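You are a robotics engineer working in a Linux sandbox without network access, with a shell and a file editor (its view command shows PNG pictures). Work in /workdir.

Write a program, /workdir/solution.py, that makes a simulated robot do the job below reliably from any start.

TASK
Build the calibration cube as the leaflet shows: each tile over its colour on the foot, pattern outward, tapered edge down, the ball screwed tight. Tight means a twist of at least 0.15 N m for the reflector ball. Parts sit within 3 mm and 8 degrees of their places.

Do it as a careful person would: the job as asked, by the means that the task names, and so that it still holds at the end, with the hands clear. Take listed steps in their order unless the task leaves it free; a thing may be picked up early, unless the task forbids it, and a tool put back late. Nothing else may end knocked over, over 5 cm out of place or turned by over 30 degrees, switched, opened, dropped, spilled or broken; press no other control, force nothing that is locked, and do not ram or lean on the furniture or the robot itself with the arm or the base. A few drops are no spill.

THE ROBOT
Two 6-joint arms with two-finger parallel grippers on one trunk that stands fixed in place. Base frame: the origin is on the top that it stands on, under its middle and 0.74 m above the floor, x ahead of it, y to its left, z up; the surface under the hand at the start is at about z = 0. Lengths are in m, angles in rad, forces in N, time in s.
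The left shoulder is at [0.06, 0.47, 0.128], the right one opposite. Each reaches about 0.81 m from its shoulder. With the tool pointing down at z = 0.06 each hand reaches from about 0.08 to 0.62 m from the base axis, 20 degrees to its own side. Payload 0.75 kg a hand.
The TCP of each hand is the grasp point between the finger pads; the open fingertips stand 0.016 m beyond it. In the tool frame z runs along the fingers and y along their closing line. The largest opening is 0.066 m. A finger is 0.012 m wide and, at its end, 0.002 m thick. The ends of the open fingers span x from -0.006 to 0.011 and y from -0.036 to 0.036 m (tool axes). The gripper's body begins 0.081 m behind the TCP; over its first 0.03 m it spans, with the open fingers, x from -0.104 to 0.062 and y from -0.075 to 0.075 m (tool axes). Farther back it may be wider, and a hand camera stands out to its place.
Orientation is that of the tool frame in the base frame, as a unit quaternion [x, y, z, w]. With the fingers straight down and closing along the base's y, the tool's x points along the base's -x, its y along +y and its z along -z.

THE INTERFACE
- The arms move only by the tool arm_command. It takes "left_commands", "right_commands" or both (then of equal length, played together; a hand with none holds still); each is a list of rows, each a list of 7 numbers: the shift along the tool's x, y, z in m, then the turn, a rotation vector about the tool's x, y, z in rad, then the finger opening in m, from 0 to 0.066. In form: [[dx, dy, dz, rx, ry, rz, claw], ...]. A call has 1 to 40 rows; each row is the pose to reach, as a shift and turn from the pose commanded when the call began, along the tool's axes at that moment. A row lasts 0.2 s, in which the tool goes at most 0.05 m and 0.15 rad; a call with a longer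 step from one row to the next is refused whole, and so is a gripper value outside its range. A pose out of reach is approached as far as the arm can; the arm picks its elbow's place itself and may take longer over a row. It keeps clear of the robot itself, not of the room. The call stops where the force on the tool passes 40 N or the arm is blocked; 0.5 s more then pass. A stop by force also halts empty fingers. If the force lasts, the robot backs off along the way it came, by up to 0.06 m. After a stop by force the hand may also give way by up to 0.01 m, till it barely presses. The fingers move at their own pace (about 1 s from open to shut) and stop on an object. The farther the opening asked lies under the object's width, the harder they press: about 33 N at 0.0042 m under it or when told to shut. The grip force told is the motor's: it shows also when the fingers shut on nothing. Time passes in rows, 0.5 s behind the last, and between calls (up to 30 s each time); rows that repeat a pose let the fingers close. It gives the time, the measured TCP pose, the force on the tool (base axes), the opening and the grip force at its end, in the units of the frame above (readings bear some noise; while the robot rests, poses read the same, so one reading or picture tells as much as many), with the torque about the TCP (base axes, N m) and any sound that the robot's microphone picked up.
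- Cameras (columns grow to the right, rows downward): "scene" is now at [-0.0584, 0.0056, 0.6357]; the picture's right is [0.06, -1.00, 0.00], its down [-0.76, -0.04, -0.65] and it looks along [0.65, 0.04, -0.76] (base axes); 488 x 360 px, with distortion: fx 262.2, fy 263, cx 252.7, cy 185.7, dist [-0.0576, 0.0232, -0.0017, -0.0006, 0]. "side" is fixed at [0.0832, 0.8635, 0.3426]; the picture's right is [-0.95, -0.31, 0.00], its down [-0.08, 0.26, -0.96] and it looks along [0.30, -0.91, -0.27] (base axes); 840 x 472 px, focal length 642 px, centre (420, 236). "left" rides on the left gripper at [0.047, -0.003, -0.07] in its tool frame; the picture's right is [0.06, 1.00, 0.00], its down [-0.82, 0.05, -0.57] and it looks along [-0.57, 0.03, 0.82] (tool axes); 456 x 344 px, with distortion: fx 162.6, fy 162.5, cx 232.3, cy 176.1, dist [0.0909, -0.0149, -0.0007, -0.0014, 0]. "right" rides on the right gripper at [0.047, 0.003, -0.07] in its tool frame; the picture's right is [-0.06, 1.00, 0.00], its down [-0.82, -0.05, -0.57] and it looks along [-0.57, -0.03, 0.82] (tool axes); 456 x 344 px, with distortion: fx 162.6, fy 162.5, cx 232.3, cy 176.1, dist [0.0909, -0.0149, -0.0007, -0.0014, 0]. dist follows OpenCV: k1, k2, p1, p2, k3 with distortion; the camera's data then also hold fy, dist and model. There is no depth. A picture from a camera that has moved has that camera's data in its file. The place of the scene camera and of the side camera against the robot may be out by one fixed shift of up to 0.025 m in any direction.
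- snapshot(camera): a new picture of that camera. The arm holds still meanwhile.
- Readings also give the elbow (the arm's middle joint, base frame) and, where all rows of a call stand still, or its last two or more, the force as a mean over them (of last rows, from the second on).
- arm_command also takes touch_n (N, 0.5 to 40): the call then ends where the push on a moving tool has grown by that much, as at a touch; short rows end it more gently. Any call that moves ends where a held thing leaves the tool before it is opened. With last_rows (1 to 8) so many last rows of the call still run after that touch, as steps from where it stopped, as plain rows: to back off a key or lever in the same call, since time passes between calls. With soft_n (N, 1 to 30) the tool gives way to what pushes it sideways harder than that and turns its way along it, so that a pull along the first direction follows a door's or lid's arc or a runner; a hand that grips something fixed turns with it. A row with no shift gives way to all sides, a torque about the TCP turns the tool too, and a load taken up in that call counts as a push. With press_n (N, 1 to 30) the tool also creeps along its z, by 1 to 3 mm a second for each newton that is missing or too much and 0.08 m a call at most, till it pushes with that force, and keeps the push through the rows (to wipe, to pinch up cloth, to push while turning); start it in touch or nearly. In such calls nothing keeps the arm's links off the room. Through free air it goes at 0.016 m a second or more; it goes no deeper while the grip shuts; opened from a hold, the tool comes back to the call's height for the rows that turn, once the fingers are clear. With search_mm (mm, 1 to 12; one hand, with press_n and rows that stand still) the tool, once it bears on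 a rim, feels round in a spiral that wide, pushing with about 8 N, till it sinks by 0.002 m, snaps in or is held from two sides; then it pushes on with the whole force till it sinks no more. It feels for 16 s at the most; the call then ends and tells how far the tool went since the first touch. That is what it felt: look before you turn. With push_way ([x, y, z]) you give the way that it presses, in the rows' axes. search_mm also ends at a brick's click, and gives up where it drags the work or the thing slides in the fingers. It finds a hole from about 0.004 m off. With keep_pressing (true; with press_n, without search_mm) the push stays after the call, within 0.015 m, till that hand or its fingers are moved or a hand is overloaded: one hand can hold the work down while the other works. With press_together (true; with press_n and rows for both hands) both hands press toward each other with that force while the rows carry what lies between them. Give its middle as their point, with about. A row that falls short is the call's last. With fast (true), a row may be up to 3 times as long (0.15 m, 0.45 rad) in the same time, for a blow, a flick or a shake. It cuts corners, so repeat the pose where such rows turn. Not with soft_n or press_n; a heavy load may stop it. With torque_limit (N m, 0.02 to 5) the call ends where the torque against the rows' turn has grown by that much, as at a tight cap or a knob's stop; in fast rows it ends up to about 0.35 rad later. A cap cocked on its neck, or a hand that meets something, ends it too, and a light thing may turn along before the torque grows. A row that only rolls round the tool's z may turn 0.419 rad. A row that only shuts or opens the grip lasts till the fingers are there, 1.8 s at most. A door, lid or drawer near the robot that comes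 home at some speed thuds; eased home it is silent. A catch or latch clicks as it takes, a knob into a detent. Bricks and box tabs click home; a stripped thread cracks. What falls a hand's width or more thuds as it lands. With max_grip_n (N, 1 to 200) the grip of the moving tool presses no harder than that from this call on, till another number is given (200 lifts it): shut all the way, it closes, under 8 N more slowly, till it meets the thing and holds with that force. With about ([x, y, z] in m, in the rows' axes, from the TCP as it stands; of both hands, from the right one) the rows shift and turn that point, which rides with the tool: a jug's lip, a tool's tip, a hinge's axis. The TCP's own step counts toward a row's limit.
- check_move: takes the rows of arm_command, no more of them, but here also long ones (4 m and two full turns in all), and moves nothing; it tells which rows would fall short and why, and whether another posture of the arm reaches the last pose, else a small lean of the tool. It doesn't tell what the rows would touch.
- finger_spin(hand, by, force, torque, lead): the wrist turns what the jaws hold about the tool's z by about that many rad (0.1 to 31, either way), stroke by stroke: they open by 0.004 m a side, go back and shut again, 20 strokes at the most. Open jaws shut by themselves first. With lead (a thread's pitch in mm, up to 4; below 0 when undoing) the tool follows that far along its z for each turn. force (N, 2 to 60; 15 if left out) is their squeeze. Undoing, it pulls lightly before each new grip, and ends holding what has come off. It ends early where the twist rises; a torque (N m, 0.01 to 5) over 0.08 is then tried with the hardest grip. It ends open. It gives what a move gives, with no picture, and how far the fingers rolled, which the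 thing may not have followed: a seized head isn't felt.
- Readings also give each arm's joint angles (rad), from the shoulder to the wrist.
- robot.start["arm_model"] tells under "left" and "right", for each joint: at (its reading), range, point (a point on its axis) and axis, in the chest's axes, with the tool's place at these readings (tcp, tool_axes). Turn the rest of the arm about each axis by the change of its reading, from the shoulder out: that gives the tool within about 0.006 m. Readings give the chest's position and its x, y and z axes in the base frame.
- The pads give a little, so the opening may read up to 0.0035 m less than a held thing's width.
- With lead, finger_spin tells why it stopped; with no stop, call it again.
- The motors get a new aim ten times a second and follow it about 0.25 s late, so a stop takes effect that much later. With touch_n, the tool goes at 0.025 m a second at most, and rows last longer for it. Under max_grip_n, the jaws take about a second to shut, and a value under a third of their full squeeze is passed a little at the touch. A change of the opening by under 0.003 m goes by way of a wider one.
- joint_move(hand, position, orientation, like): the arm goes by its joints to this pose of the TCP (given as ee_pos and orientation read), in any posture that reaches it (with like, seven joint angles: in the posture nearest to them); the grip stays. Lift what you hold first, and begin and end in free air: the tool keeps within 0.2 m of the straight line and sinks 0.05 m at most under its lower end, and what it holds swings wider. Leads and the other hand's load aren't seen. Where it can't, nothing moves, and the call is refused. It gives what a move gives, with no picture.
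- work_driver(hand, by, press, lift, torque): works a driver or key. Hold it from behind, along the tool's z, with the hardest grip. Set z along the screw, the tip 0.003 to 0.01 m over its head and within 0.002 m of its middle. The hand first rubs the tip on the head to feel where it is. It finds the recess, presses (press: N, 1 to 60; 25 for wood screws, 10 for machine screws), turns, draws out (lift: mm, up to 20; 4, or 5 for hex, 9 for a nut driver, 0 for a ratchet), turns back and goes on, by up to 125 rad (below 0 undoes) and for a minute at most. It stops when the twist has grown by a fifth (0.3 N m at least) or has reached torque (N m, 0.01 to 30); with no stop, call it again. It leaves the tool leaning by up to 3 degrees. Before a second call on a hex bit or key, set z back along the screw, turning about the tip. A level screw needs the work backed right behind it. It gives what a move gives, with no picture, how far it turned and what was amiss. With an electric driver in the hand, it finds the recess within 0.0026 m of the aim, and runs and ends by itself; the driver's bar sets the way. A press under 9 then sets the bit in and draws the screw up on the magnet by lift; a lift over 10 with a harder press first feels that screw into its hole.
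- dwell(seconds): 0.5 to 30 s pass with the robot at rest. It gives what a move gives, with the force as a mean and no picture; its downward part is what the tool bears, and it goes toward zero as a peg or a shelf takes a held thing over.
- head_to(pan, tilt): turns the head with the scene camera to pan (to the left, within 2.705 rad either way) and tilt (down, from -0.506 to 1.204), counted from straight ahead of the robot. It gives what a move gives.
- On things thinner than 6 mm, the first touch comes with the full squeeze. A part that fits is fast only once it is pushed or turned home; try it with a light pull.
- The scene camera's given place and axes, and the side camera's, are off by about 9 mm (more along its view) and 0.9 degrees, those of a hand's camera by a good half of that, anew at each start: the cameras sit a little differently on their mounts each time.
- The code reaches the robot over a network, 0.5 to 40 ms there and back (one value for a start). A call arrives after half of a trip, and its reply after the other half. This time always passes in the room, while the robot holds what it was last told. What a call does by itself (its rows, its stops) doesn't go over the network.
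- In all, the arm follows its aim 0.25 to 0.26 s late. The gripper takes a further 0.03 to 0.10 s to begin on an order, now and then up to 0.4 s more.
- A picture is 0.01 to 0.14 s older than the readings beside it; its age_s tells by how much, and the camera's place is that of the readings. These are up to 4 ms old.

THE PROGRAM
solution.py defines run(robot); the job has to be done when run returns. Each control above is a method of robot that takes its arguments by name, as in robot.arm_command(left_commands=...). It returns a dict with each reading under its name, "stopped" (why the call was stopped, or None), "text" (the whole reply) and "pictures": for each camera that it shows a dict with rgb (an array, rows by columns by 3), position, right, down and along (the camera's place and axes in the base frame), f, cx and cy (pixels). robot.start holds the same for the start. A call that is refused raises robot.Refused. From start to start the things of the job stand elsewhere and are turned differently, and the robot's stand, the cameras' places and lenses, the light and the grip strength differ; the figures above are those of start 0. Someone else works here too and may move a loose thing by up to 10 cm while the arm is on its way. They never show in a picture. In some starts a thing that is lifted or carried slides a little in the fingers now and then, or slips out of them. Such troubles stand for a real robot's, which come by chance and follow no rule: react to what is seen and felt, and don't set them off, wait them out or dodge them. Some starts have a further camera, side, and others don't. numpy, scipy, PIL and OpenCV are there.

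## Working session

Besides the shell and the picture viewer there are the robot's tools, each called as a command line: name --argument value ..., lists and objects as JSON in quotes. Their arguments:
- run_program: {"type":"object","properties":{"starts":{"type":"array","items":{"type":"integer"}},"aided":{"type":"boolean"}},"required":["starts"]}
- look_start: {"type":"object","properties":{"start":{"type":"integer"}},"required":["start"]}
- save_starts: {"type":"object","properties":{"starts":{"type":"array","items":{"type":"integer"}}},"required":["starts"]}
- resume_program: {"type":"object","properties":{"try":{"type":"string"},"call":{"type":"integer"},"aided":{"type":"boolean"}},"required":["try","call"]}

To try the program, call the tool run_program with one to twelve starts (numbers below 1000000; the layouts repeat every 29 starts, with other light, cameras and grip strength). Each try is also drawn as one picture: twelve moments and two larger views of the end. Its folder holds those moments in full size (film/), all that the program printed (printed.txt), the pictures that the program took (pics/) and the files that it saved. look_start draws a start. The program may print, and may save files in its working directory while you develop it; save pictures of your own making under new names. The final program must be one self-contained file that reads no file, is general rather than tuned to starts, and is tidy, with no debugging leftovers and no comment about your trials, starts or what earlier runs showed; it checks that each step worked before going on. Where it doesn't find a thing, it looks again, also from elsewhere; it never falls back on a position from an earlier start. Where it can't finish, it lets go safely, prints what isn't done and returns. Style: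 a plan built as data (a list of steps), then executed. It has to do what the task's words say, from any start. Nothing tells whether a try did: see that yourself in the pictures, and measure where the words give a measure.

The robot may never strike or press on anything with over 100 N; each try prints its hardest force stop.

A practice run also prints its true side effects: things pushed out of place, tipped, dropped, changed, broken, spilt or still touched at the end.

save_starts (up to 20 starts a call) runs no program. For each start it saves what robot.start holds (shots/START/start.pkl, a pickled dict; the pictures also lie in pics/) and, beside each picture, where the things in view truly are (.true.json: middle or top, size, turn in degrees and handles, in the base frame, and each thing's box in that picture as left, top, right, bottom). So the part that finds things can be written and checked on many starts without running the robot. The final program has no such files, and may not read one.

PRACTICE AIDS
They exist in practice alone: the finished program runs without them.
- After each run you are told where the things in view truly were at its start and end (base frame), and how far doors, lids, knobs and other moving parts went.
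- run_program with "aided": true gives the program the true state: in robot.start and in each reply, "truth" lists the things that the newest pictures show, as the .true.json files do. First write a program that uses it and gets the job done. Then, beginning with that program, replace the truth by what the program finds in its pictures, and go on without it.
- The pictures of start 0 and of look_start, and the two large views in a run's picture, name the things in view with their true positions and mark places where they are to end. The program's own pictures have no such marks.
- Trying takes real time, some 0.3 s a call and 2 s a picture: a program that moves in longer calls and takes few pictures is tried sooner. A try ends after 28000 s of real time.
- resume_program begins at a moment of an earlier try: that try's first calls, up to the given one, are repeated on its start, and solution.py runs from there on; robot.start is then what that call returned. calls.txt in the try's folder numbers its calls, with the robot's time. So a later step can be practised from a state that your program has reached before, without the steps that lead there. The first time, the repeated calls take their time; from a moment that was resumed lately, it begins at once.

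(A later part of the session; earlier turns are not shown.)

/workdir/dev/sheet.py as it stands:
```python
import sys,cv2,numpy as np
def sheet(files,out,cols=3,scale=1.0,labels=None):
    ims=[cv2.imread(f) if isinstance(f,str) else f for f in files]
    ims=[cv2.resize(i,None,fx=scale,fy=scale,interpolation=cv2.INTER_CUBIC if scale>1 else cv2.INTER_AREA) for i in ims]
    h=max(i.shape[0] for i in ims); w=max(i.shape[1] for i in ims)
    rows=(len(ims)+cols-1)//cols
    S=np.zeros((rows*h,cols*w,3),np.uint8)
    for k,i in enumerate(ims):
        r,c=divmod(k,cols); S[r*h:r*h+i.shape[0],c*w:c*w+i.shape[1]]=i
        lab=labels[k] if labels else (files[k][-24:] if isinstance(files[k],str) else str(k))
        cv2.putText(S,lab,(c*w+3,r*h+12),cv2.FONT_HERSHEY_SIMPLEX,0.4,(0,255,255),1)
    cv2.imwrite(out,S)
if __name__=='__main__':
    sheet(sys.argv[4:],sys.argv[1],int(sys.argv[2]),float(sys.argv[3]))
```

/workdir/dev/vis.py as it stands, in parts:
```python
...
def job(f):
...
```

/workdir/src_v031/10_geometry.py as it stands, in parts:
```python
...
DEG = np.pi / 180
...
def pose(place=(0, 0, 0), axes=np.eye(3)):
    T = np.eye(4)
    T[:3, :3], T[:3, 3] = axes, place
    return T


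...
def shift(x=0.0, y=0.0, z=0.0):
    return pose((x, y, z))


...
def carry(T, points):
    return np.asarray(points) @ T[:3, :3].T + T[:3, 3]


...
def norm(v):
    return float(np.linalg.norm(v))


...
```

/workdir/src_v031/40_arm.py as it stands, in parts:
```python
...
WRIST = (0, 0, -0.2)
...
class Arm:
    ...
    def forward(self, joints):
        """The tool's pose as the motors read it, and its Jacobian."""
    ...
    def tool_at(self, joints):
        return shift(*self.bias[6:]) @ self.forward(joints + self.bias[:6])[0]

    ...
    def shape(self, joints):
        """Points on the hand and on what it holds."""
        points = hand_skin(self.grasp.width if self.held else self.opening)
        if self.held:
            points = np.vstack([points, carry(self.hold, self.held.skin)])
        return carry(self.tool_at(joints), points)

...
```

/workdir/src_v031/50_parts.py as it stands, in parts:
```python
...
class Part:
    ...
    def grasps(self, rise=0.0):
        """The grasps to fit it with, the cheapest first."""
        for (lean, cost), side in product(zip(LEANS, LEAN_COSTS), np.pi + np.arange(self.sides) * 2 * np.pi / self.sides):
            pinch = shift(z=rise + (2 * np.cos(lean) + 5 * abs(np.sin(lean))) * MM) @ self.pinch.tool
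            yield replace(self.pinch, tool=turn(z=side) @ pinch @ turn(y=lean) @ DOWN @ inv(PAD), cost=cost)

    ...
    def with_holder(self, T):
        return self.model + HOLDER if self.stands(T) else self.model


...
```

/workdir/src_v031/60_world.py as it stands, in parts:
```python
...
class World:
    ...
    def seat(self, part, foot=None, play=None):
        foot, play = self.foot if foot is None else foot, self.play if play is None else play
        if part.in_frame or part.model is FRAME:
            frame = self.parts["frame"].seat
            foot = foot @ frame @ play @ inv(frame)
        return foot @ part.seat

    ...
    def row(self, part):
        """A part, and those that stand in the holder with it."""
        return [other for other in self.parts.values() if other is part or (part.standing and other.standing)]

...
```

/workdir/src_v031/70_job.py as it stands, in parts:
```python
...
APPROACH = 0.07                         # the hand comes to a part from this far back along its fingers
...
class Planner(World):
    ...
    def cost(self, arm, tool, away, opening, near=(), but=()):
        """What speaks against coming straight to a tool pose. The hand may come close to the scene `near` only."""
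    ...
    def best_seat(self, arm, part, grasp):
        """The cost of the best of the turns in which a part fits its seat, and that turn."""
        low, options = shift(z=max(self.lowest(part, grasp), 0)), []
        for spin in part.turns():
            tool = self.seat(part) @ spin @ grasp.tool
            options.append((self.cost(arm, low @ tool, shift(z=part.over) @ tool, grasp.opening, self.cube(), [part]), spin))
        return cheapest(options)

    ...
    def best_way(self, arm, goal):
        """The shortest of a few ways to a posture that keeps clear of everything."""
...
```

```bash
cd /workdir && awk '/===== 5/{p=1} p' runs/032_start43/log.txt | cut -c1-190 | head -120
```

```text
[ 163   471] ===== 5 slide the blue tile in
[ 163   471]   choose blue tile right  cost 9 [-10.5   0.   42.4 173.9  -0.   46.6] lean 30 slant 30
[ 165   477]   travel right [ 21. -13. 133.  15.  86.  29.]
[ 166   477]      measure s066 blue tile 1 0.97 [-1.9 -0.1 -1.8 -0.1  0.4 -0.2] mid [ 154.9 -344.6   30.3] tilt 0
[ 166   477]   way_round [  0.   0.   0.   0.   0. 180.]
[ 166   477]      measure s066 blue tile 1 0.7 [-0.5  0.1 -0.5  0.   0.4  0. ] mid [ 154.6 -344.5   29.8] tilt 1
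[ 166   477]   candidates blue tile [ 156.1 -343.9   32.1]t0
[ 166   477]      measure s066 blue tile 1 0.69 [-1.3 -0.8 -1.9 -0.   0.4  1. ] mid [ 154.9 -344.6   30.3] tilt 0
[ 166   477]   way_round [0. 0. 0. 0. 0. 0.]
[ 166   477]      measure s066 blue tile 1 0.7 [-0.5  0.1 -0.5  0.   0.4  0. ] mid [ 154.6 -344.5   29.8] tilt 1
[ 169   481]      fit s067 115/115 [ 0.5  0.2  0.2 -0.3  0.2 -0. ]
[ 169   481]   find_foot [190.7  32.5   0.    0.    0.    0. ]
[ 169   481]   candidates blue tile [ 157.3 -346.2   32.1]t0 [ 158.3 -371.7    2. ]t90 [544.4 533.1  32.1]t0 [544.4 340.9  32.1]t0
[ 170   505]   travel right [ 73. -25. 139. -11.  78. 141.]
[ 171   505]   candidates blue tile [ 156.2 -339.2   32.1]t0 [ 156.9 -340.3   32.1]t0 [ 149.3 -386.5    2. ]t90 [ 156.1 -358.6    2. ]t90
[ 171   505]      measure s068 blue tile 4 0.9 [-0.1 -3.9 -1.2  0.1  0.1 -2.9] mid [ 156.2 -343.1   31. ] tilt 0
[ 171   505]   way_round [0. 0. 0. 0. 0. 0.]
[ 171   505]      measure s068 blue tile 1 0.91 [ 0.4 -0.8 -1.2 -0.  -0.1 -0.2] mid [ 156.6 -343.9   29.8] tilt 0
[ 171   505]   identify True
[ 171   505]   choose blue tile right  cost 9 [-10.5   0.   42.4 173.9  -0.   46.6] lean 30 slant 30
[ 172   511]   travel right [ 21. -12. 133.  15.  85.  29.]
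[ 173   511]      measure s069 blue tile 1 0.9 [-1.4 -0.6  0.1  0.1  0.2  0. ] mid [ 155.3 -344.6   29.8] tilt 0
[ 173   511]   way_round [  0.   0.   0.   0.   0. 180.]
[ 173   511]      measure s069 blue tile 1 0.67 [-0.2  0.   0.1  0.1  0.2 -0. ] mid [ 155.3 -344.5   29.9] tilt 1
[ 173   511]   candidates blue tile [ 156.1 -343.2   32.1]t0 [ 155.4 -342.    32.1]t0
[ 173   511]      measure s069 blue tile 1 0.67 [-0.7 -1.3 -1.9  0.1  0.3  0.9] mid [ 155.5 -344.6   30.3] tilt 0
[ 173   511]   way_round [0. 0. 0. 0. 0. 0.]
[ 173   511]      measure s069 blue tile 1 0.69 [-0.3  0.2 -0.3  0.2  0.3 -0. ] mid [ 155.2 -344.5   29.9] tilt 1
[ 176   514]      fit s070 115/115 [ 0.6  0.3  0.2 -0.3  0.1 -0. ]
[ 176   514]   find_foot [190.7  32.5   0.    0.    0.    0. ]
[ 176   514]   candidates blue tile [ 157.3 -346.2   32.1]t0 [ 158.3 -371.7    2. ]t90 [544.4 448.3  32.1]t0 [ 171.8 -372.2    2. ]t90
[ 177   538]   travel right [ 73. -25. 139. -11.  78. 141.]
[ 178   538]   candidates blue tile [ 156.2 -339.2   32.1]t0 [ 156.9 -340.3   32.1]t0 [ 149.3 -388.3    2. ]t90 [ 156.1 -360.4    2. ]t90
[ 178   538]      measure s071 blue tile 4 0.9 [ 0.2 -4.7 -1.7  0.1 -0.  -3.4] mid [ 156.4 -344.    30.5] tilt 0
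[ 178   538]   way_round [0. 0. 0. 0. 0. 0.]
[ 178   538]      measure s071 blue tile 1 0.88 [ 0.5 -1.1 -1.6 -0.2  0.  -0.3] mid [ 156.9 -345.    28.8] tilt 0
[ 178   538]   identify True
[ 178   538]   choose blue tile right  cost 9 [-10.5   0.   42.4 173.9  -0.   46.6] lean 30 slant 30
[ 179   544]   travel right [ 20. -12. 134.  15.  85.  29.]
[ 180   544]      measure s072 blue tile 1 0.93 [-1.6  0.4  1.   0.1  0.3  0.6] mid [ 155.4 -344.7   29.8] tilt 0
[ 180   544]   way_round [  0.   0.   0.   0.   0. 180.]
[ 180   544]      measure s072 blue tile 1 0.7 [-0.2  0.   0.2  0.   0.3  0. ] mid [ 155.3 -344.7   30. ] tilt 1
[ 180   544]   candidates blue tile [ 156.4 -344.3   32.1]t0
[ 180   544]      measure s072 blue tile 1 0.71 [-1.  -0.3 -1.8  0.   0.4  1. ] mid [ 155.5 -344.7   30.3] tilt 0
[ 180   544]   way_round [0. 0. 0. 0. 0. 0.]
[ 180   544]      measure s072 blue tile 1 0.7 [-0.3 -0.  -0.1 -0.   0.3  0. ] mid [ 155.3 -344.7   30.2] tilt 1
[ 183   547]      fit s073 113/114 [ 0.7  0.3 -0.  -0.2  0.1 -0.1]
[ 183   547]   find_foot [190.7  32.5   0.    0.    0.    0. ]
[ 183   547]   candidates blue tile [ 157.3 -346.2   32.1]t0 [ 158.3 -371.7    2. ]t90 [544.4 510.   32.1]t0 [544.4 338.3  32.1]t0
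[ 184   569]   travel right [ 73. -25. 139. -11.  78. 141.]
[ 185   569]   candidates blue tile [ 156.2 -339.2   32.1]t0 [ 156.9 -340.3   32.1]t0 [ 149.2 -387.     2. ]t90 [ 156.1 -360.4    2. ]t90
[ 185   569]      measure s074 blue tile 4 0.9 [ 0.1 -4.3 -1.6  0.1  0.  -3.6] mid [ 156.3 -343.6   30.5] tilt 0
[ 185   569]   way_round [0. 0. 0. 0. 0. 0.]
[ 185   569]      measure s074 blue tile 1 0.86 [ 0.6 -1.1 -1.5 -0.2 -0.1 -0.2] mid [ 156.9 -344.5   29. ] tilt 0
[ 185   569]   identify True
[ 185   569]   choose blue tile right  cost 9 [-10.5   0.   42.4 173.9  -0.   46.6] lean 30 slant 30
[ 186   574]   travel right [ 20. -13. 134.  15.  85.  29.]
[ 187   574]      measure s075 blue tile 1 0.95 [-1.5 -0.3  0.2 -0.1  0.3  0.8] mid [ 155.5 -344.8   29.2] tilt 0
[ 187   574]   way_round [  0.   0.   0.   0.   0. 180.]
[ 187   574]      measure s075 blue tile 1 0.7 [-0.2 -0.1  0.3 -0.1  0.3  0.1] mid [ 155.5 -344.9   29.5] tilt 1
[ 187   574]   candidates blue tile [ 156.3 -343.9   32.1]t0 [ 155.7 -344.3   32.1]t0
[ 187   574]      measure s075 blue tile 1 0.7 [-0.8 -0.9 -2.1 -0.   0.4 -3. ] mid [ 155.6 -344.8   30. ] tilt 0
[ 187   574]   way_round [0. 0. 0. 0. 0. 0.]
[ 187   574]      measure s075 blue tile 1 0.7 [-0.3 -0.1 -0.1 -0.1  0.3  0.1] mid [ 155.5 -344.9   29.9] tilt 1
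[ 190   578]      fit s076 116/116 [ 0.5  0.3  0.3 -0.3  0.2 -0. ]
[ 190   578]   find_foot [190.7  32.5   0.    0.    0.    0. ]
[ 190   578]   candidates blue tile [ 157.3 -346.2   32.1]t0 [ 158.3 -371.7    2. ]t90 [544.4 533.1  32.1]t0 [ 171.8 -372.2    2. ]t90
[ 191   598]   travel right [ 73. -25. 139. -11.  78. 141.]
[ 192   598]   candidates blue tile [ 156.2 -339.2   32.1]t0 [ 156.9 -340.3   32.1]t0 [ 149.2 -385.2    2. ]t90 [ 154.3 -362.2    2. ]t90
[ 192   598]      measure s077 blue tile 4 0.9 [-0.  -4.2 -1.6  0.2  0.1 -3. ] mid [ 156.3 -343.5   30.6] tilt 0
[ 192   598]   way_round [0. 0. 0. 0. 0. 0.]
[ 192   598]      measure s077 blue tile 1 0.89 [ 0.4 -0.8 -1.3 -0.1 -0.  -0.4] mid [ 156.7 -344.3   29.3] tilt 0
[ 192   598]   identify True
[ 192   598]   choose blue tile right  cost 9 [-10.5   0.   42.4 173.9  -0.   46.6] lean 30 slant 30
[ 193   604]   travel right [ 20. -12. 133.  15.  85.  29.]
[ 194   604]      measure s078 blue tile 1 0.95 [-1.2 -0.5  0.4  0.   0.3  0.2] mid [ 155.6 -344.8   29.7] tilt 0
[ 194   604]   way_round [  0.   0.   0.   0.   0. 180.]
[ 194   604]      measure s078 blue tile 1 0.7 [-0.2 -0.   0.1 -0.   0.3  0. ] mid [ 155.5 -344.8   29.8] tilt 1
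[ 194   604]   choose blue tile right passing cost 20.5 [  16.4    0.    23.7   -0.  -135.    -0. ] lean 45 slant 46
[ 195   606]   travel right [ 14.   5. 128.  18.  90.  20.]
[ 196   606]      measure s079 blue tile 1 0.39 [-0.9  0.1  0.1 -0.4  0.1  0.4] mid [ 154.7 -344.5   29.9] tilt 1
[ 196   606]   way_round [0. 0. 0. 0. 0. 0.]
[ 196   606]      measure s079 blue tile 1 0.39 [-0.1 -0.1 -0.1 -0.2  0.   0.2] mid [ 154.7 -344.5   29.9] tilt 1
[ 196   606]   candidates blue tile [ 156.7 -344.1   32.1]t0 [ 156.9 -344.6   32.1]t0
[ 196   606]      measure s079 blue tile 1 0.41 [-1.9 -0.6 -2.2 -0.3  0.3  5.1] mid [ 154.9 -344.6   29.9] tilt 0
[ 196   606]   way_round [0. 0. 0. 0. 0. 0.]
[ 196   606]      measure s079 blue tile 1 0.4 [-0.2 -0.1 -0.1 -0.2  0.2  0.2] mid [ 154.8 -344.6   29.8] tilt 1
[ 196   606] recover
[ 198   612] ===== 5 slide the blue tile in
[ 201   615]      fit s080 115/115 [ 0.5  0.3  0.3 -0.3  0.2 -0.1]
[ 201   615]   find_foot [190.7  32.5   0.    0.    0.    0. ]
[ 201   615]   candidates blue tile [ 157.3 -346.2   32.1]t0 [ 158.3 -371.7    2. ]t90 [544.4 533.1  32.1]t0 [ 171.8 -372.2    2. ]t90
[ 202   640]   travel right [ 73. -25. 139. -11.  78. 141.]
[ 203   640]   candidates blue tile [ 156.2 -339.2   32.1]t0 [ 156.9 -340.3   32.1]t0 [ 156.1 -361.1    2. ]t90 [ 159.  -356.4    2. ]t90
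[ 203   640]      measure s081 blue tile 4 0.81 [ 0.1 -3.7 -0.2  0.1  0.1 -2.7] mid [ 156.4 -343.    32. ] tilt 0
[ 203   640]   way_round [0. 0. 0. 0. 0. 0.]
[ 203   640]      measure s081 blue tile 1 0.86 [ 0.1 -0.7 -0.9  0.   0.4 -0.5] mid [ 156.6 -343.6   31.1] tilt 1
[ 203   640]   identify True
[ 203   640]   choose blue tile right  cost 9 [-10.5   0.   42.4 173.9  -0.   46.6] lean 30 slant 31
[ 204   646]   travel right [ 20. -12. 133.  15.  86.  29.]
[ 205   646]      measure s082 blue tile 1 0.95 [-1.5 -1.1 -0.9  0.2  0.4  0.4] mid [ 155.3 -344.8   30.2] tilt 1
[ 205   646]   way_round [  0.   0.   0.   0.   0. 180.]
[ 205   646]      measure s082 blue tile 1 0.69 [-0.2  0.   0.1  0.1  0.3  0. ] mid [ 155.2 -344.8   30.3] tilt 1
[ 205   646]   candidates blue tile [ 156.1 -343.    32.1]t0 [ 155.5 -343.4   32.1]t0
[ 205   646]      measure s082 blue tile 1 0.7 [-0.7 -1.8 -1.9  0.1  0.4 -2.9] mid [ 155.5 -344.9   30.2] tilt 0
[ 205   646]   way_round [0. 0. 0. 0. 0. 0.]
[ 205   646]      measure s082 blue tile 1 0.7 [-0.4  0.2 -0.2  0.2  0.4 -0. ] mid [ 155.3 -344.8   30. ] tilt 1
[ 208   650]      fit s083 114/115 [ 0.4  0.3  0.4 -0.3  0.3 -0. ]
[ 208   650]   find_foot [190.7  32.5   0.    0.    0.    0. ]
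[ 208   650]   candidates blue tile [ 157.3 -346.2   32.1]t0 [ 158.3 -371.7    2. ]t90 [544.4 425.1  32.1]t0 [544.4 338.3  32.1]t0
[ 209   671]   travel right [ 73. -25. 139. -11.  78. 141.]
[ 210   671]   candidates blue tile [ 156.2 -339.2   32.1]t0 [ 156.9 -340.3   32.1]t0 [ 156.1 -361.1    2. ]t90 [ 158.7 -354.9    2. ]t90
[ 210   671]      measure s084 blue tile 4 0.86 [ 0.2 -3.7 -1.4  0.2 -0.  -2.9] mid [ 156.4 -343.    30.7] tilt 0
[ 210   671]   way_round [0. 0. 0. 0. 0. 0.]
[ 210   671]      measure s084 blue tile 1 0.84 [ 0.5 -0.9 -1.4 -0.1 -0.  -0.4] mid [ 156.8 -343.9   29.3] tilt 0
[ 210   671]   identify True
[ 210   671]   choose blue tile right  cost 9 [-10.5   0.   42.4 173.9  -0.   46.6] lean 30 slant 30
[ 211   678]   travel right [ 21. -12. 133.  15.  85.  29.]
[ 212   678]      measure s085 blue tile 1 0.95 [-1.5 -1.   0.3 -0.1  0.3  0.3] mid [ 155.5 -344.9   29.6] tilt 0
[ 212   678]   way_round [  0.   0.   0.   0.   0. 180.]
```

```bash
cd /workdir && python3 dev/sheet.py view/a.png 3 1.3 runs/032_start43/s066.jpg runs/032_start43/s068.jpg runs/032_start43/s079.jpg; python3 dev/sheet.py view/b.png 2 0.9 runs/032_start43/o066.jpg runs/032_start43/o079.jpg; grep -n "way_round\|choose" runs/032_start43/log.txt | head -12 | cut -c1-150; ls runs/031_start41/pics | tail -50 | head -20
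```

```text
47:[  20    62]   choose frame left  cost 0 [  20.   -0.   40. -180.    0.    0.] lean 0 slant 0
82:[  50   151]   choose green tile right  cost 0.2 [  -1.5    0.    45.3 -179.3    0.    15.7] lean 10 slant 10
85:[  53   162]   way_round [0. 0. 0. 0. 0. 0.]
119:[  79   216]   choose red tile right  cost 0.2 [  -1.5    0.    45.3 -179.3    0.    15.7] lean 10 slant 10
122:[  81   221]   way_round [0. 0. 0. 0. 0. 0.]
157:[ 107   276]   choose yellow tile right  cost 1 [ -1.    0.   46.1   0.  160.   -0. ] lean 20 slant 20
160:[ 109   282]   way_round [0. 0. 0. 0. 0. 0.]
164:[ 109   282]   way_round [0. 0. 0. 0. 0. 0.]
172:[ 114   314]   way_round [0. 0. 0. 0. 0. 0.]
175:[ 114   314]   choose yellow tile right  cost 1 [ -1.    0.   46.1   0.  160.   -0. ] lean 20 slant 20
178:[ 116   320]   way_round [0. 0. 0. 0. 0. 0.]
182:[ 116   320]   way_round [0. 0. 0. 0. 0. 0.]
364_right.json
364_right.png
367_scene.json
367_scene.png
369_right.json
369_right.png
371_right.json
371_right.png
374_scene.json
374_scene.png
376_right.json
376_right.png
378_right.json
378_right.png
383_scene.json
383_scene.png
385_right.json
385_right.png
387_right.json
387_right.png
```

View /workdir/view/a.png

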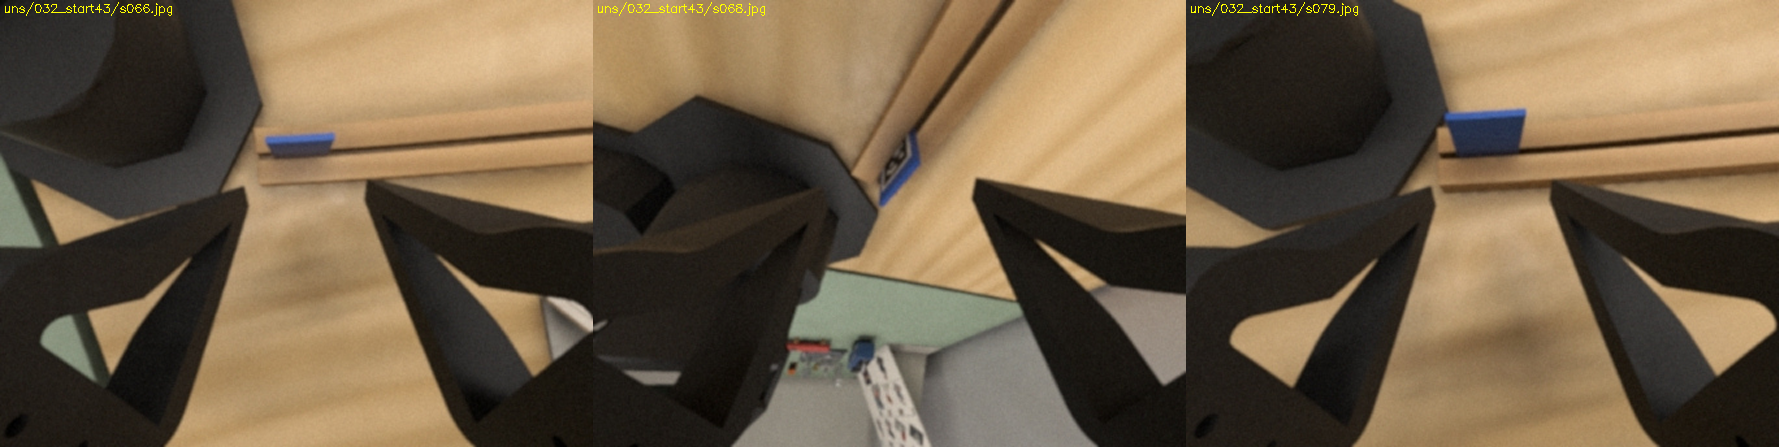

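View /workdir/view/b.png

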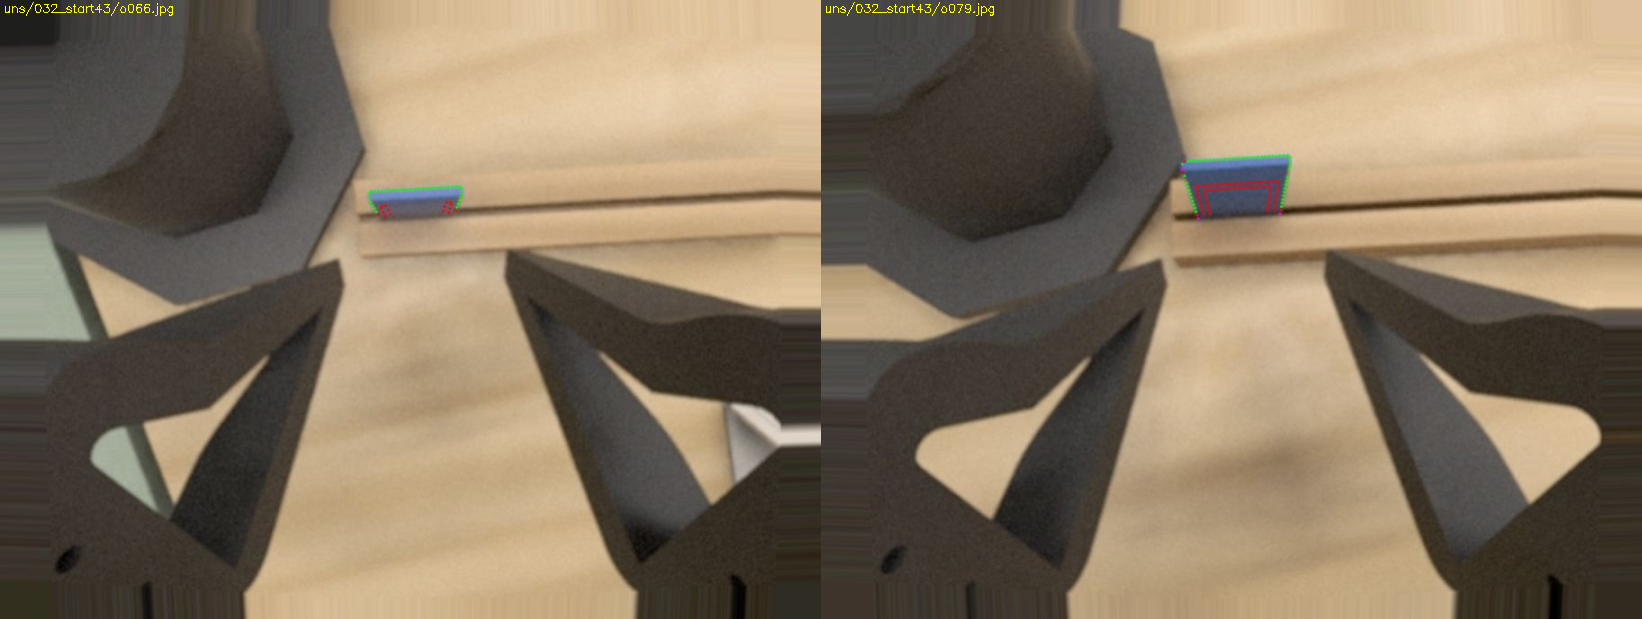

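```bash
cd /workdir && cat > view/t.py <<'E'
exec(open('/workdir/dev/vis.py').read())
J=job('runs/032_start45/s067.pkl'); a=J.arms[1]
print('limits',a.limits.T/DEG); print('table',J.table,[ (T[:3,3]) for m,T in J.fixtures])
print('aim',a.aim/DEG,'joints',a.joints/DEG,'bias',a.bias[:6]/DEG,a.bias[6:])
st=lambda j:norm(carry(a.forward(j)[0],WRIST)-a.shoulder)
print(st(a.aim),st(a.aim+a.bias[:6]),st(a.joints))
for e in (40,30,25,20,15,10,5,0,-5,-10,-15,-20):
    j=a.aim.copy(); j[2]=e*DEG; print(e,round(st(j),4),end='; ')
print()
J=job('runs/032_start45/step5_*.pkl'); part=J.parts['blue tile']
for arm in J.arms:
  for g in list(part.grasps())[:20]:
    tool=part.pose@g.tool
    c1=J.cost(arm,tool,tool@shift(z=-APPROACH),g.opening,[(part.with_holder(part.pose),part.pose)],J.row(part)); c2=J.best_seat(arm,part,g)[0]
    s=J.seat(part)@g.tool
    if c1<np.inf or c2<np.inf: print(arm.side,g.cost,round(c1,1),round(c2,1),[round(norm(carry(shift(z=h)@s,WRIST)-arm.shoulder),3) for h in (0,.085)])
E
python3 view/t.py; python3 dev/sheet.py view/a.png 3 1.3 runs/031_start41/pics/369_right.png runs/031_start41/pics/371_right.png runs/031_start41/pics/378_right.png; sed -n 155,200p runs/032_start43/log.txt | cut -c1-170; grep -n -A12 "def way_round" src_v025/60*; ls runs/032_start45/film
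```

```text
limits [[-175. -104.    2. -175. -105. -175.]
 [ 175.   70.  178.  175.  126.  175.]]
table (array([-0.05, -0.52]), array([0.61, 0.59])) [array([0., 0., 0.]), array([0.06, 0.47, 0.  ]), array([ 0.06, -0.47,  0.  ]), array([0.61, 0.  , 0.  ]), array([0.388, 0.087, 0.   ])]
aim [ 79.871  59.548   5.103 -28.597 106.228  69.693] joints [ 79.891  61.362   1.589 -28.84  107.84   68.829] bias [ 1.2    0.01  -0.586 -1.706  3.68  -0.829] [ 0.015 -0.002 -0.003]
0.6050612646148629 0.6049043661057716 0.6037851126002038
40 0.587; 30 0.5979; 25 0.6016; 20 0.6042; 15 0.6056; 10 0.6059; 5 0.605; 0 0.603; -5 0.5998; -10 0.5955; -15 0.5901; -20 0.5835; 
[ 107   276]   is_seated red tile True
[ 107   276] ===== 4 slide the yellow tile in
[ 107   276]   choose yellow tile right  cost 1 [ -1.    0.   46.1   0.  160.   -0. ] lean 20 slant 20
[ 108   282]   travel right [  47.   -3.  118.   17.   77. -125.]
[ 109   282]      measure s043 yellow tile 1 0.62 [-0.4 -1.2 -0.6 -0.1 -0.2  0.5] mid [ 187.7 -215.5   31.5] tilt 0
[ 109   282]   way_round [0. 0. 0. 0. 0. 0.]
[ 109   282]      measure s043 yellow tile 1 0.62 [ 0.1 -0.1 -0.1 -0.1 -0.2  0. ] mid [ 187.7 -215.5   31.4] tilt 0
[ 109   282]   candidates yellow tile [ 184.5 -214.1   32.1]t0
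[ 109   282]      measure s043 yellow tile 1 0.62 [ 2.9 -1.1 -1.   0.3 -0.1 -3.1] mid [ 187.3 -215.3   31.1] tilt 0
[ 109   282]   way_round [0. 0. 0. 0. 0. 0.]
[ 109   282]      measure s043 yellow tile 1 0.62 [ 0.3 -0.2  0.2 -0.2 -0.2  0.1] mid [ 187.5 -215.5   31.3] tilt 0
[ 112   290]      fit s044 117/117 [ 0.5  0.3  0.3 -0.3  0.3 -0. ]
[ 112   290]   find_foot [190.7  32.5   0.    0.    0.    0. ]
[ 112   290]   candidates yellow tile [ 188.1 -218.3   32.1]t0 [ 193.9 -227.8    2. ]t90 [435.  303.2  32.1]t0
[ 113   314]   travel right [ 65. -26. 140.  -3.  52.   6.]
[ 114   314]   candidates yellow tile [ 187.1 -212.8   32.1]t0 [ 192.9 -207.1   32.1]t0 [ 187.1 -180.3    2. ]t90 [ 196.9 -195.4   32.1]t0
[ 114   314]      measure s045 yellow tile 4 0.84 [ 0.2 -1.9 -0.4  0.  -0.   0.7] mid [ 187.3 -214.7   31.7] tilt 0
[ 114   314]   way_round [0. 0. 0. 0. 0. 0.]
[ 114   314]      measure s045 yellow tile 1 0.84 [ 0.   0.1 -0.1  0.  -0.   0. ] mid [ 187.3 -214.7   31.6] tilt 0
[ 114   314]   identify True
[ 114   314]   choose yellow tile right  cost 1 [ -1.    0.   46.1   0.  160.   -0. ] lean 20 slant 20
[ 115   320]   travel right [  47.   -3.  118.   17.   76. -125.]
[ 116   320]      measure s046 yellow tile 1 0.62 [-0.5 -0.5 -0.9  0.4 -0.3  0.1] mid [ 186.6 -215.3   30.7] tilt 1
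[ 116   320]   way_round [0. 0. 0. 0. 0. 0.]
[ 116   320]      measure s046 yellow tile 1 0.62 [-0.2  0.3 -0.4  0.2 -0.2 -0.2] mid [ 186.4 -215.2   30.3] tilt 1
[ 116   320]   candidates yellow tile [ 183.6 -214.3   32.1]t0
[ 116   320]      measure s046 yellow tile 1 0.62 [ 2.9 -1.  -1.6  0.2 -0.1 -6.8] mid [ 186.5 -215.4   30.6] tilt 0
[ 116   320]   way_round [0. 0. 0. 0. 0. 0.]
[ 116   320]      measure s046 yellow tile 1 0.62 [ 0.1  0.3 -0.2  0.4 -0.3 -0.4] mid [ 186.4 -215.2   30.4] tilt 1
[ 119   328]      fit s047 117/118 [ 0.6  0.3  0.1 -0.2  0.2 -0. ]
[ 119   328]   find_foot [190.7  32.5   0.    0.    0.    0. ]
[ 119   328]   candidates yellow tile [ 188.1 -218.3   32.1]t0 [ 193.9 -227.8    2. ]t90 [437.6 305.8  32.1]t0 [436.5 306.6  32.1]t0
[ 120   351]   travel right [ 65. -26. 140.  -3.  52.   6.]
[ 121   351]   candidates yellow tile [ 187.1 -212.8   32.1]t0 [ 192.9 -207.1   32.1]t0 [ 185.3 -183.9    2. ]t90 [ 196.9 -195.4   32.1]t0
[ 121   351]      measure s048 yellow tile 4 0.85 [ 0.1 -1.1 -1.  -0.1  0.1  0.7] mid [ 187.2 -213.9   31.2] tilt 0
[ 121   351]   way_round [0. 0. 0. 0. 0. 0.]
[ 121   351]      measure s048 yellow tile 1 0.87 [ 0.1  0.2 -0.5 -0.2  0.1  0. ] mid [ 187.3 -213.6   30.7] tilt 0
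[ 121   351]   identify True
[ 121   351]   choose yellow tile right  cost 1 [ -1.    0.   46.1   0.  160.   -0. ] lean 20 slant 20
[ 122   357]   travel right [  47.   -3.  118.   17.   77. -125.]
[ 123   357]      measure s049 yellow tile 1 0.62 [-0.6 -1.9 -0.2 -0.  -0.   0.2] mid [ 186.7 -215.5   30.5] tilt 0
[ 123   357]   way_round [0. 0. 0. 0. 0. 0.]
[ 123   357]      measure s049 yellow tile 1 0.65 [ 0.7  0.1  0.5  0.1 -0.3 -0.2] mid [ 187.3 -215.4   31. ] tilt 0
[ 123   357]   candidates yellow tile [ 183.6 -213.3   32.1]t0
[ 123   357]      measure s049 yellow tile 1 0.6 [ 3.3 -2.4 -1.5 -0.3  0.  -8.9] mid [ 186.9 -215.5   30.6] tilt 0
[ 123   357]   way_round [0. 0. 0. 0. 0. 0.]
142:    def way_round(self, arm, tile, picture, T):
143-        """The flip that a tile's pose needs to look as the picture shows it; None if that is another colour."""
144-        at = inv(arm.camera) @ T
145-        edge_on = abs(inv(at)[0, 3]) < 0.2 * norm(at[:3, 3])
146-        flips = [STILL] if edge_on else [STILL, REVERSED] if tile.stands(T) else [STILL, REVERSED, UPENDED, UPENDED @ REVERSED]
147-        guesses = list(product(TILES.values(), flips))
148-        others = [arm.fingers(), (self.beside(arm, tile) + HOLDER * tile.stands(T), at)]
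149-        errors = unlikeness(picture, [[(model, at @ flip), *others] for model, flip in guesses], carry(at, tile.model[0].corners))
150-        model, flip = guesses[np.argmin(errors * [1 if flip is STILL else 1.1 for _, flip in guesses])]
151-        return flip if model is tile.model else None
152-
153-    def confirm(self, arm, part, picture, guesses, doubt, least=0.7):
154-        """Measures a part from rough guesses; a tile must also be of its colour, and may lie the other way round."""
00_0s.png
01_18s.png
02_50s.png
03_65s.png
04_110s.png
05_136s.png
06_178s.png
07_214s.png
08_255s.png
09_305s.png
10_392s.png
11_463s.pngTraceback (most recent call last):
  File "/workdir/view/t.py", line 13, in <module>
    tool=part.pose@g.tool
         ~~~~~~~~~^~~~~~~
ValueError: matmul: Input operand 0 does not have enough dimensions (has 0, gufunc core with signature (n?,k),(k,m?)->(n?,m?) requires 1)
```

View /workdir/view/a.png

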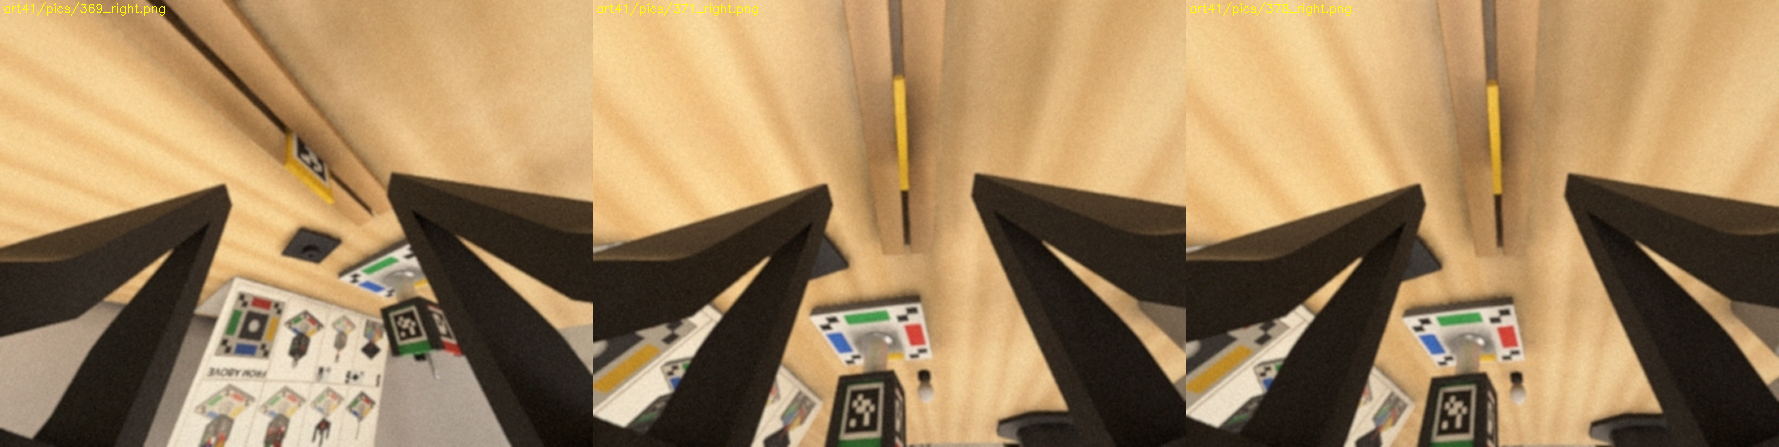

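View /workdir/runs/032_start45/film.png

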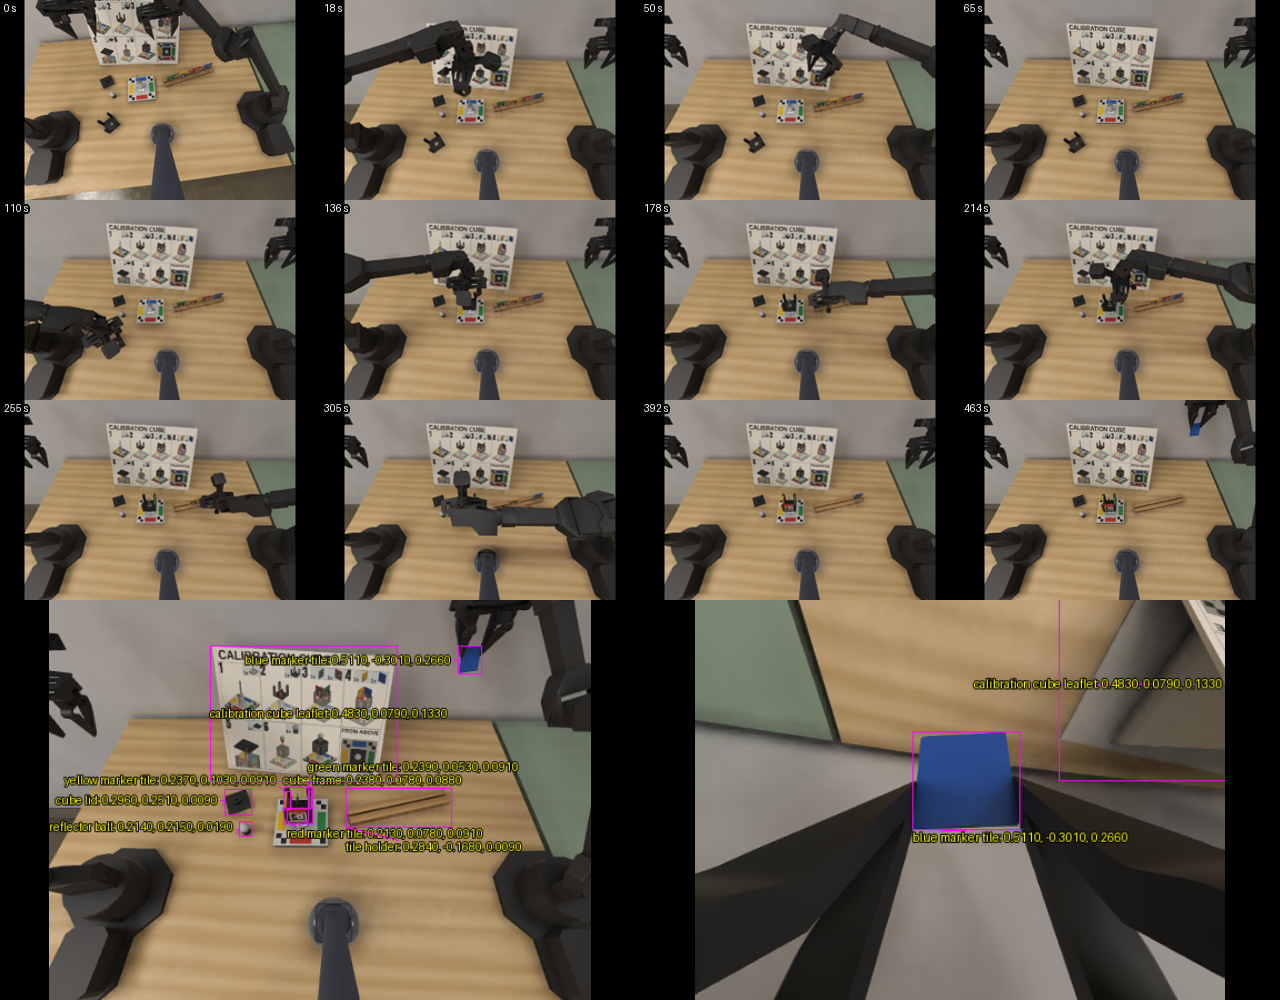

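```bash
cd /workdir && ls runs/032_start45/step5*; tail -4 runs/032_start45/calls.txt | cut -c1-200; cat > view/t.py <<'E'
exec(open('/workdir/dev/vis.py').read())
import glob
fs=sorted(glob.glob('runs/032_start45/step5_*.pkl'))
J=job(fs[-1]); a=J.arms[1]
print(a.aim/DEG,a.joints/DEG)
print('parked',a.tool_at(a.parked)[:3,3],a.shape(a.parked).max(0))
way=J.best_way(a,a.parked); print(np.array(way)/DEG)
for s,e in zip([a.aim,*way],way):
  for j in np.linspace(s,e,12): print(j/DEG,a.tool_at(j)[:3,3],a.shape(j).max(0)[0].round(3),carry(a.tool_at(j),WRIST))
J=job(fs[0]); part=J.parts['blue tile']
for arm in J.arms:
  for g in list(part.grasps())[:20]:
    tool=part.pose@g.tool
    c1=J.cost(arm,tool,tool@shift(z=-APPROACH),g.opening,[(part.with_holder(part.pose),part.pose)],J.row(part)); c2=J.best_seat(arm,part,g)[0]
    s=J.seat(part)@g.tool
    if c1<np.inf or c2<np.inf: print(arm.side,g.cost,round(c1,1),round(c2,1),[round(norm(carry(shift(z=h)@s,WRIST)-arm.shoulder),3) for h in (0,.085)])
E
python3 view/t.py;  python3 dev/sheet.py view/b.png 2 0.9 runs/032_start43/o043.jpg runs/032_start43/o045.jpg
```

```text
runs/032_start45/step5_153.pkl
runs/032_start45/step5_171.pkl
runs/032_start45/step5_173.pkl
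runs/032_start45/step5_174.pkl
runs/032_start45/step5_175.pkl
runs/032_start45/step5_176.pkl
175 450.6 s dwell
176 453.6 s dwell
177 456.3 s dwell
178 462.8 s arm_command
[ 79.871  59.548   5.103 -28.597 106.228  69.693] [ 79.855  61.198   1.976 -28.811 107.655  69.02 ]
parked [ 0.333 -0.425  0.24 ] [ 0.448 -0.337  0.492]
[[ 10.313 -16.043 104.851   0.     91.673  10.313]]
[ 79.871  59.548   5.103 -28.597 106.228  69.693] [0.257 0.075 0.181] 0.31 [0.161 0.08  0.357]
[ 73.548  52.676  14.171 -25.997 104.905  64.294] [0.307 0.044 0.201] 0.365 [0.219 0.059 0.38 ]
[ 67.224  45.804  23.239 -23.397 103.582  58.896] [0.35  0.005 0.219] 0.414 [0.272 0.027 0.402]
[ 60.901  38.933  32.307 -20.798 102.259  53.498] [ 0.385 -0.042  0.235] 0.457 [ 0.317 -0.014  0.42 ]
[ 54.577  32.061  41.375 -18.198 100.935  48.1  ] [ 0.411 -0.093  0.247] 0.49 [ 0.354 -0.061  0.436]
[ 48.254  25.189  50.443 -15.598  99.612  42.702] [ 0.428 -0.148  0.257] 0.513 [ 0.381 -0.113  0.449]
[ 41.93   18.317  59.511 -12.999  98.289  37.304] [ 0.433 -0.204  0.264] 0.525 [ 0.398 -0.168  0.457]
[ 35.607  11.445  68.579 -10.399  96.966  31.906] [ 0.429 -0.258  0.267] 0.526 [ 0.405 -0.224  0.462]
[29.284  4.573 77.647 -7.799 95.643 26.508] [ 0.416 -0.309  0.266] 0.518 [ 0.402 -0.279  0.463]
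[22.96  -2.299 86.715 -5.199 94.32  21.109] [ 0.394 -0.354  0.261] 0.5 [ 0.39 -0.33  0.46]
[16.637 -9.171 95.783 -2.6   92.996 15.711] [ 0.366 -0.393  0.252] 0.477 [ 0.37  -0.376  0.452]
[ 10.313 -16.043 104.851   0.     91.673  10.313] [ 0.333 -0.425  0.24 ] 0.448 [ 0.343 -0.417  0.439]
left 0 inf 0.0 [0.473, 0.512]
left 0 inf 0.0 [0.476, 0.515]
left 0.25 inf 0.0 [0.488, 0.525]
left 0.25 inf 0.0 [0.461, 0.501]
left 1 inf 0.0 [0.503, 0.538]
left 1 inf 0.0 [0.447, 0.486]
left 1.5 inf 0.0 [0.458, 0.498]
left 1.5 inf 0.0 [0.491, 0.528]
left 2.25 inf 0.0 [0.517, 0.549]
left 2.25 inf 0.0 [0.434, 0.471]
left 4 inf 0.8 [0.529, 0.558]
left 4 inf 0.0 [0.421, 0.456]
left 5 inf 0.0 [0.444, 0.483]
left 5 inf 0.0 [0.506, 0.54]
left 9 inf 0.0 [0.431, 0.468]
left 9 inf 0.0 [0.52, 0.551]
left 10 inf 2.9 [0.54, 0.564]
left 10 inf 0.0 [0.411, 0.442]
left 12 inf 0.0 [0.419, 0.453]
left 12 inf 0.8 [0.532, 0.559]
right 0 0.3 inf [0.612, 0.642]
right 0 2.1 inf [0.615, 0.645]
right 0.25 0.3 inf [0.625, 0.655]
right 0.25 3.2 inf [0.602, 0.633]
right 1 0.4 inf [0.638, 0.666]
right 1 4.1 inf [0.59, 0.62]
right 1.5 0.3 inf [0.599, 0.63]
right 1.5 0.9 inf [0.628, 0.657]
right 2.25 0.9 inf [0.65, 0.676]
right 2.25 4.7 6.1 [0.578, 0.607]
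right 4 0.9 inf [0.661, 0.684]
right 4 10.9 3.7 [0.568, 0.594]
right 5 1.7 inf [0.587, 0.617]
right 5 0.4 inf [0.641, 0.668]
right 9 inf 5.5 [0.576, 0.604]
right 9 1.0 inf [0.652, 0.678]
right 10 4.5 inf [0.671, 0.69]
right 10 inf 1.9 [0.559, 0.582]
right 12 inf 3.2 [0.566, 0.592]
right 12 5.7 inf [0.663, 0.685]
```

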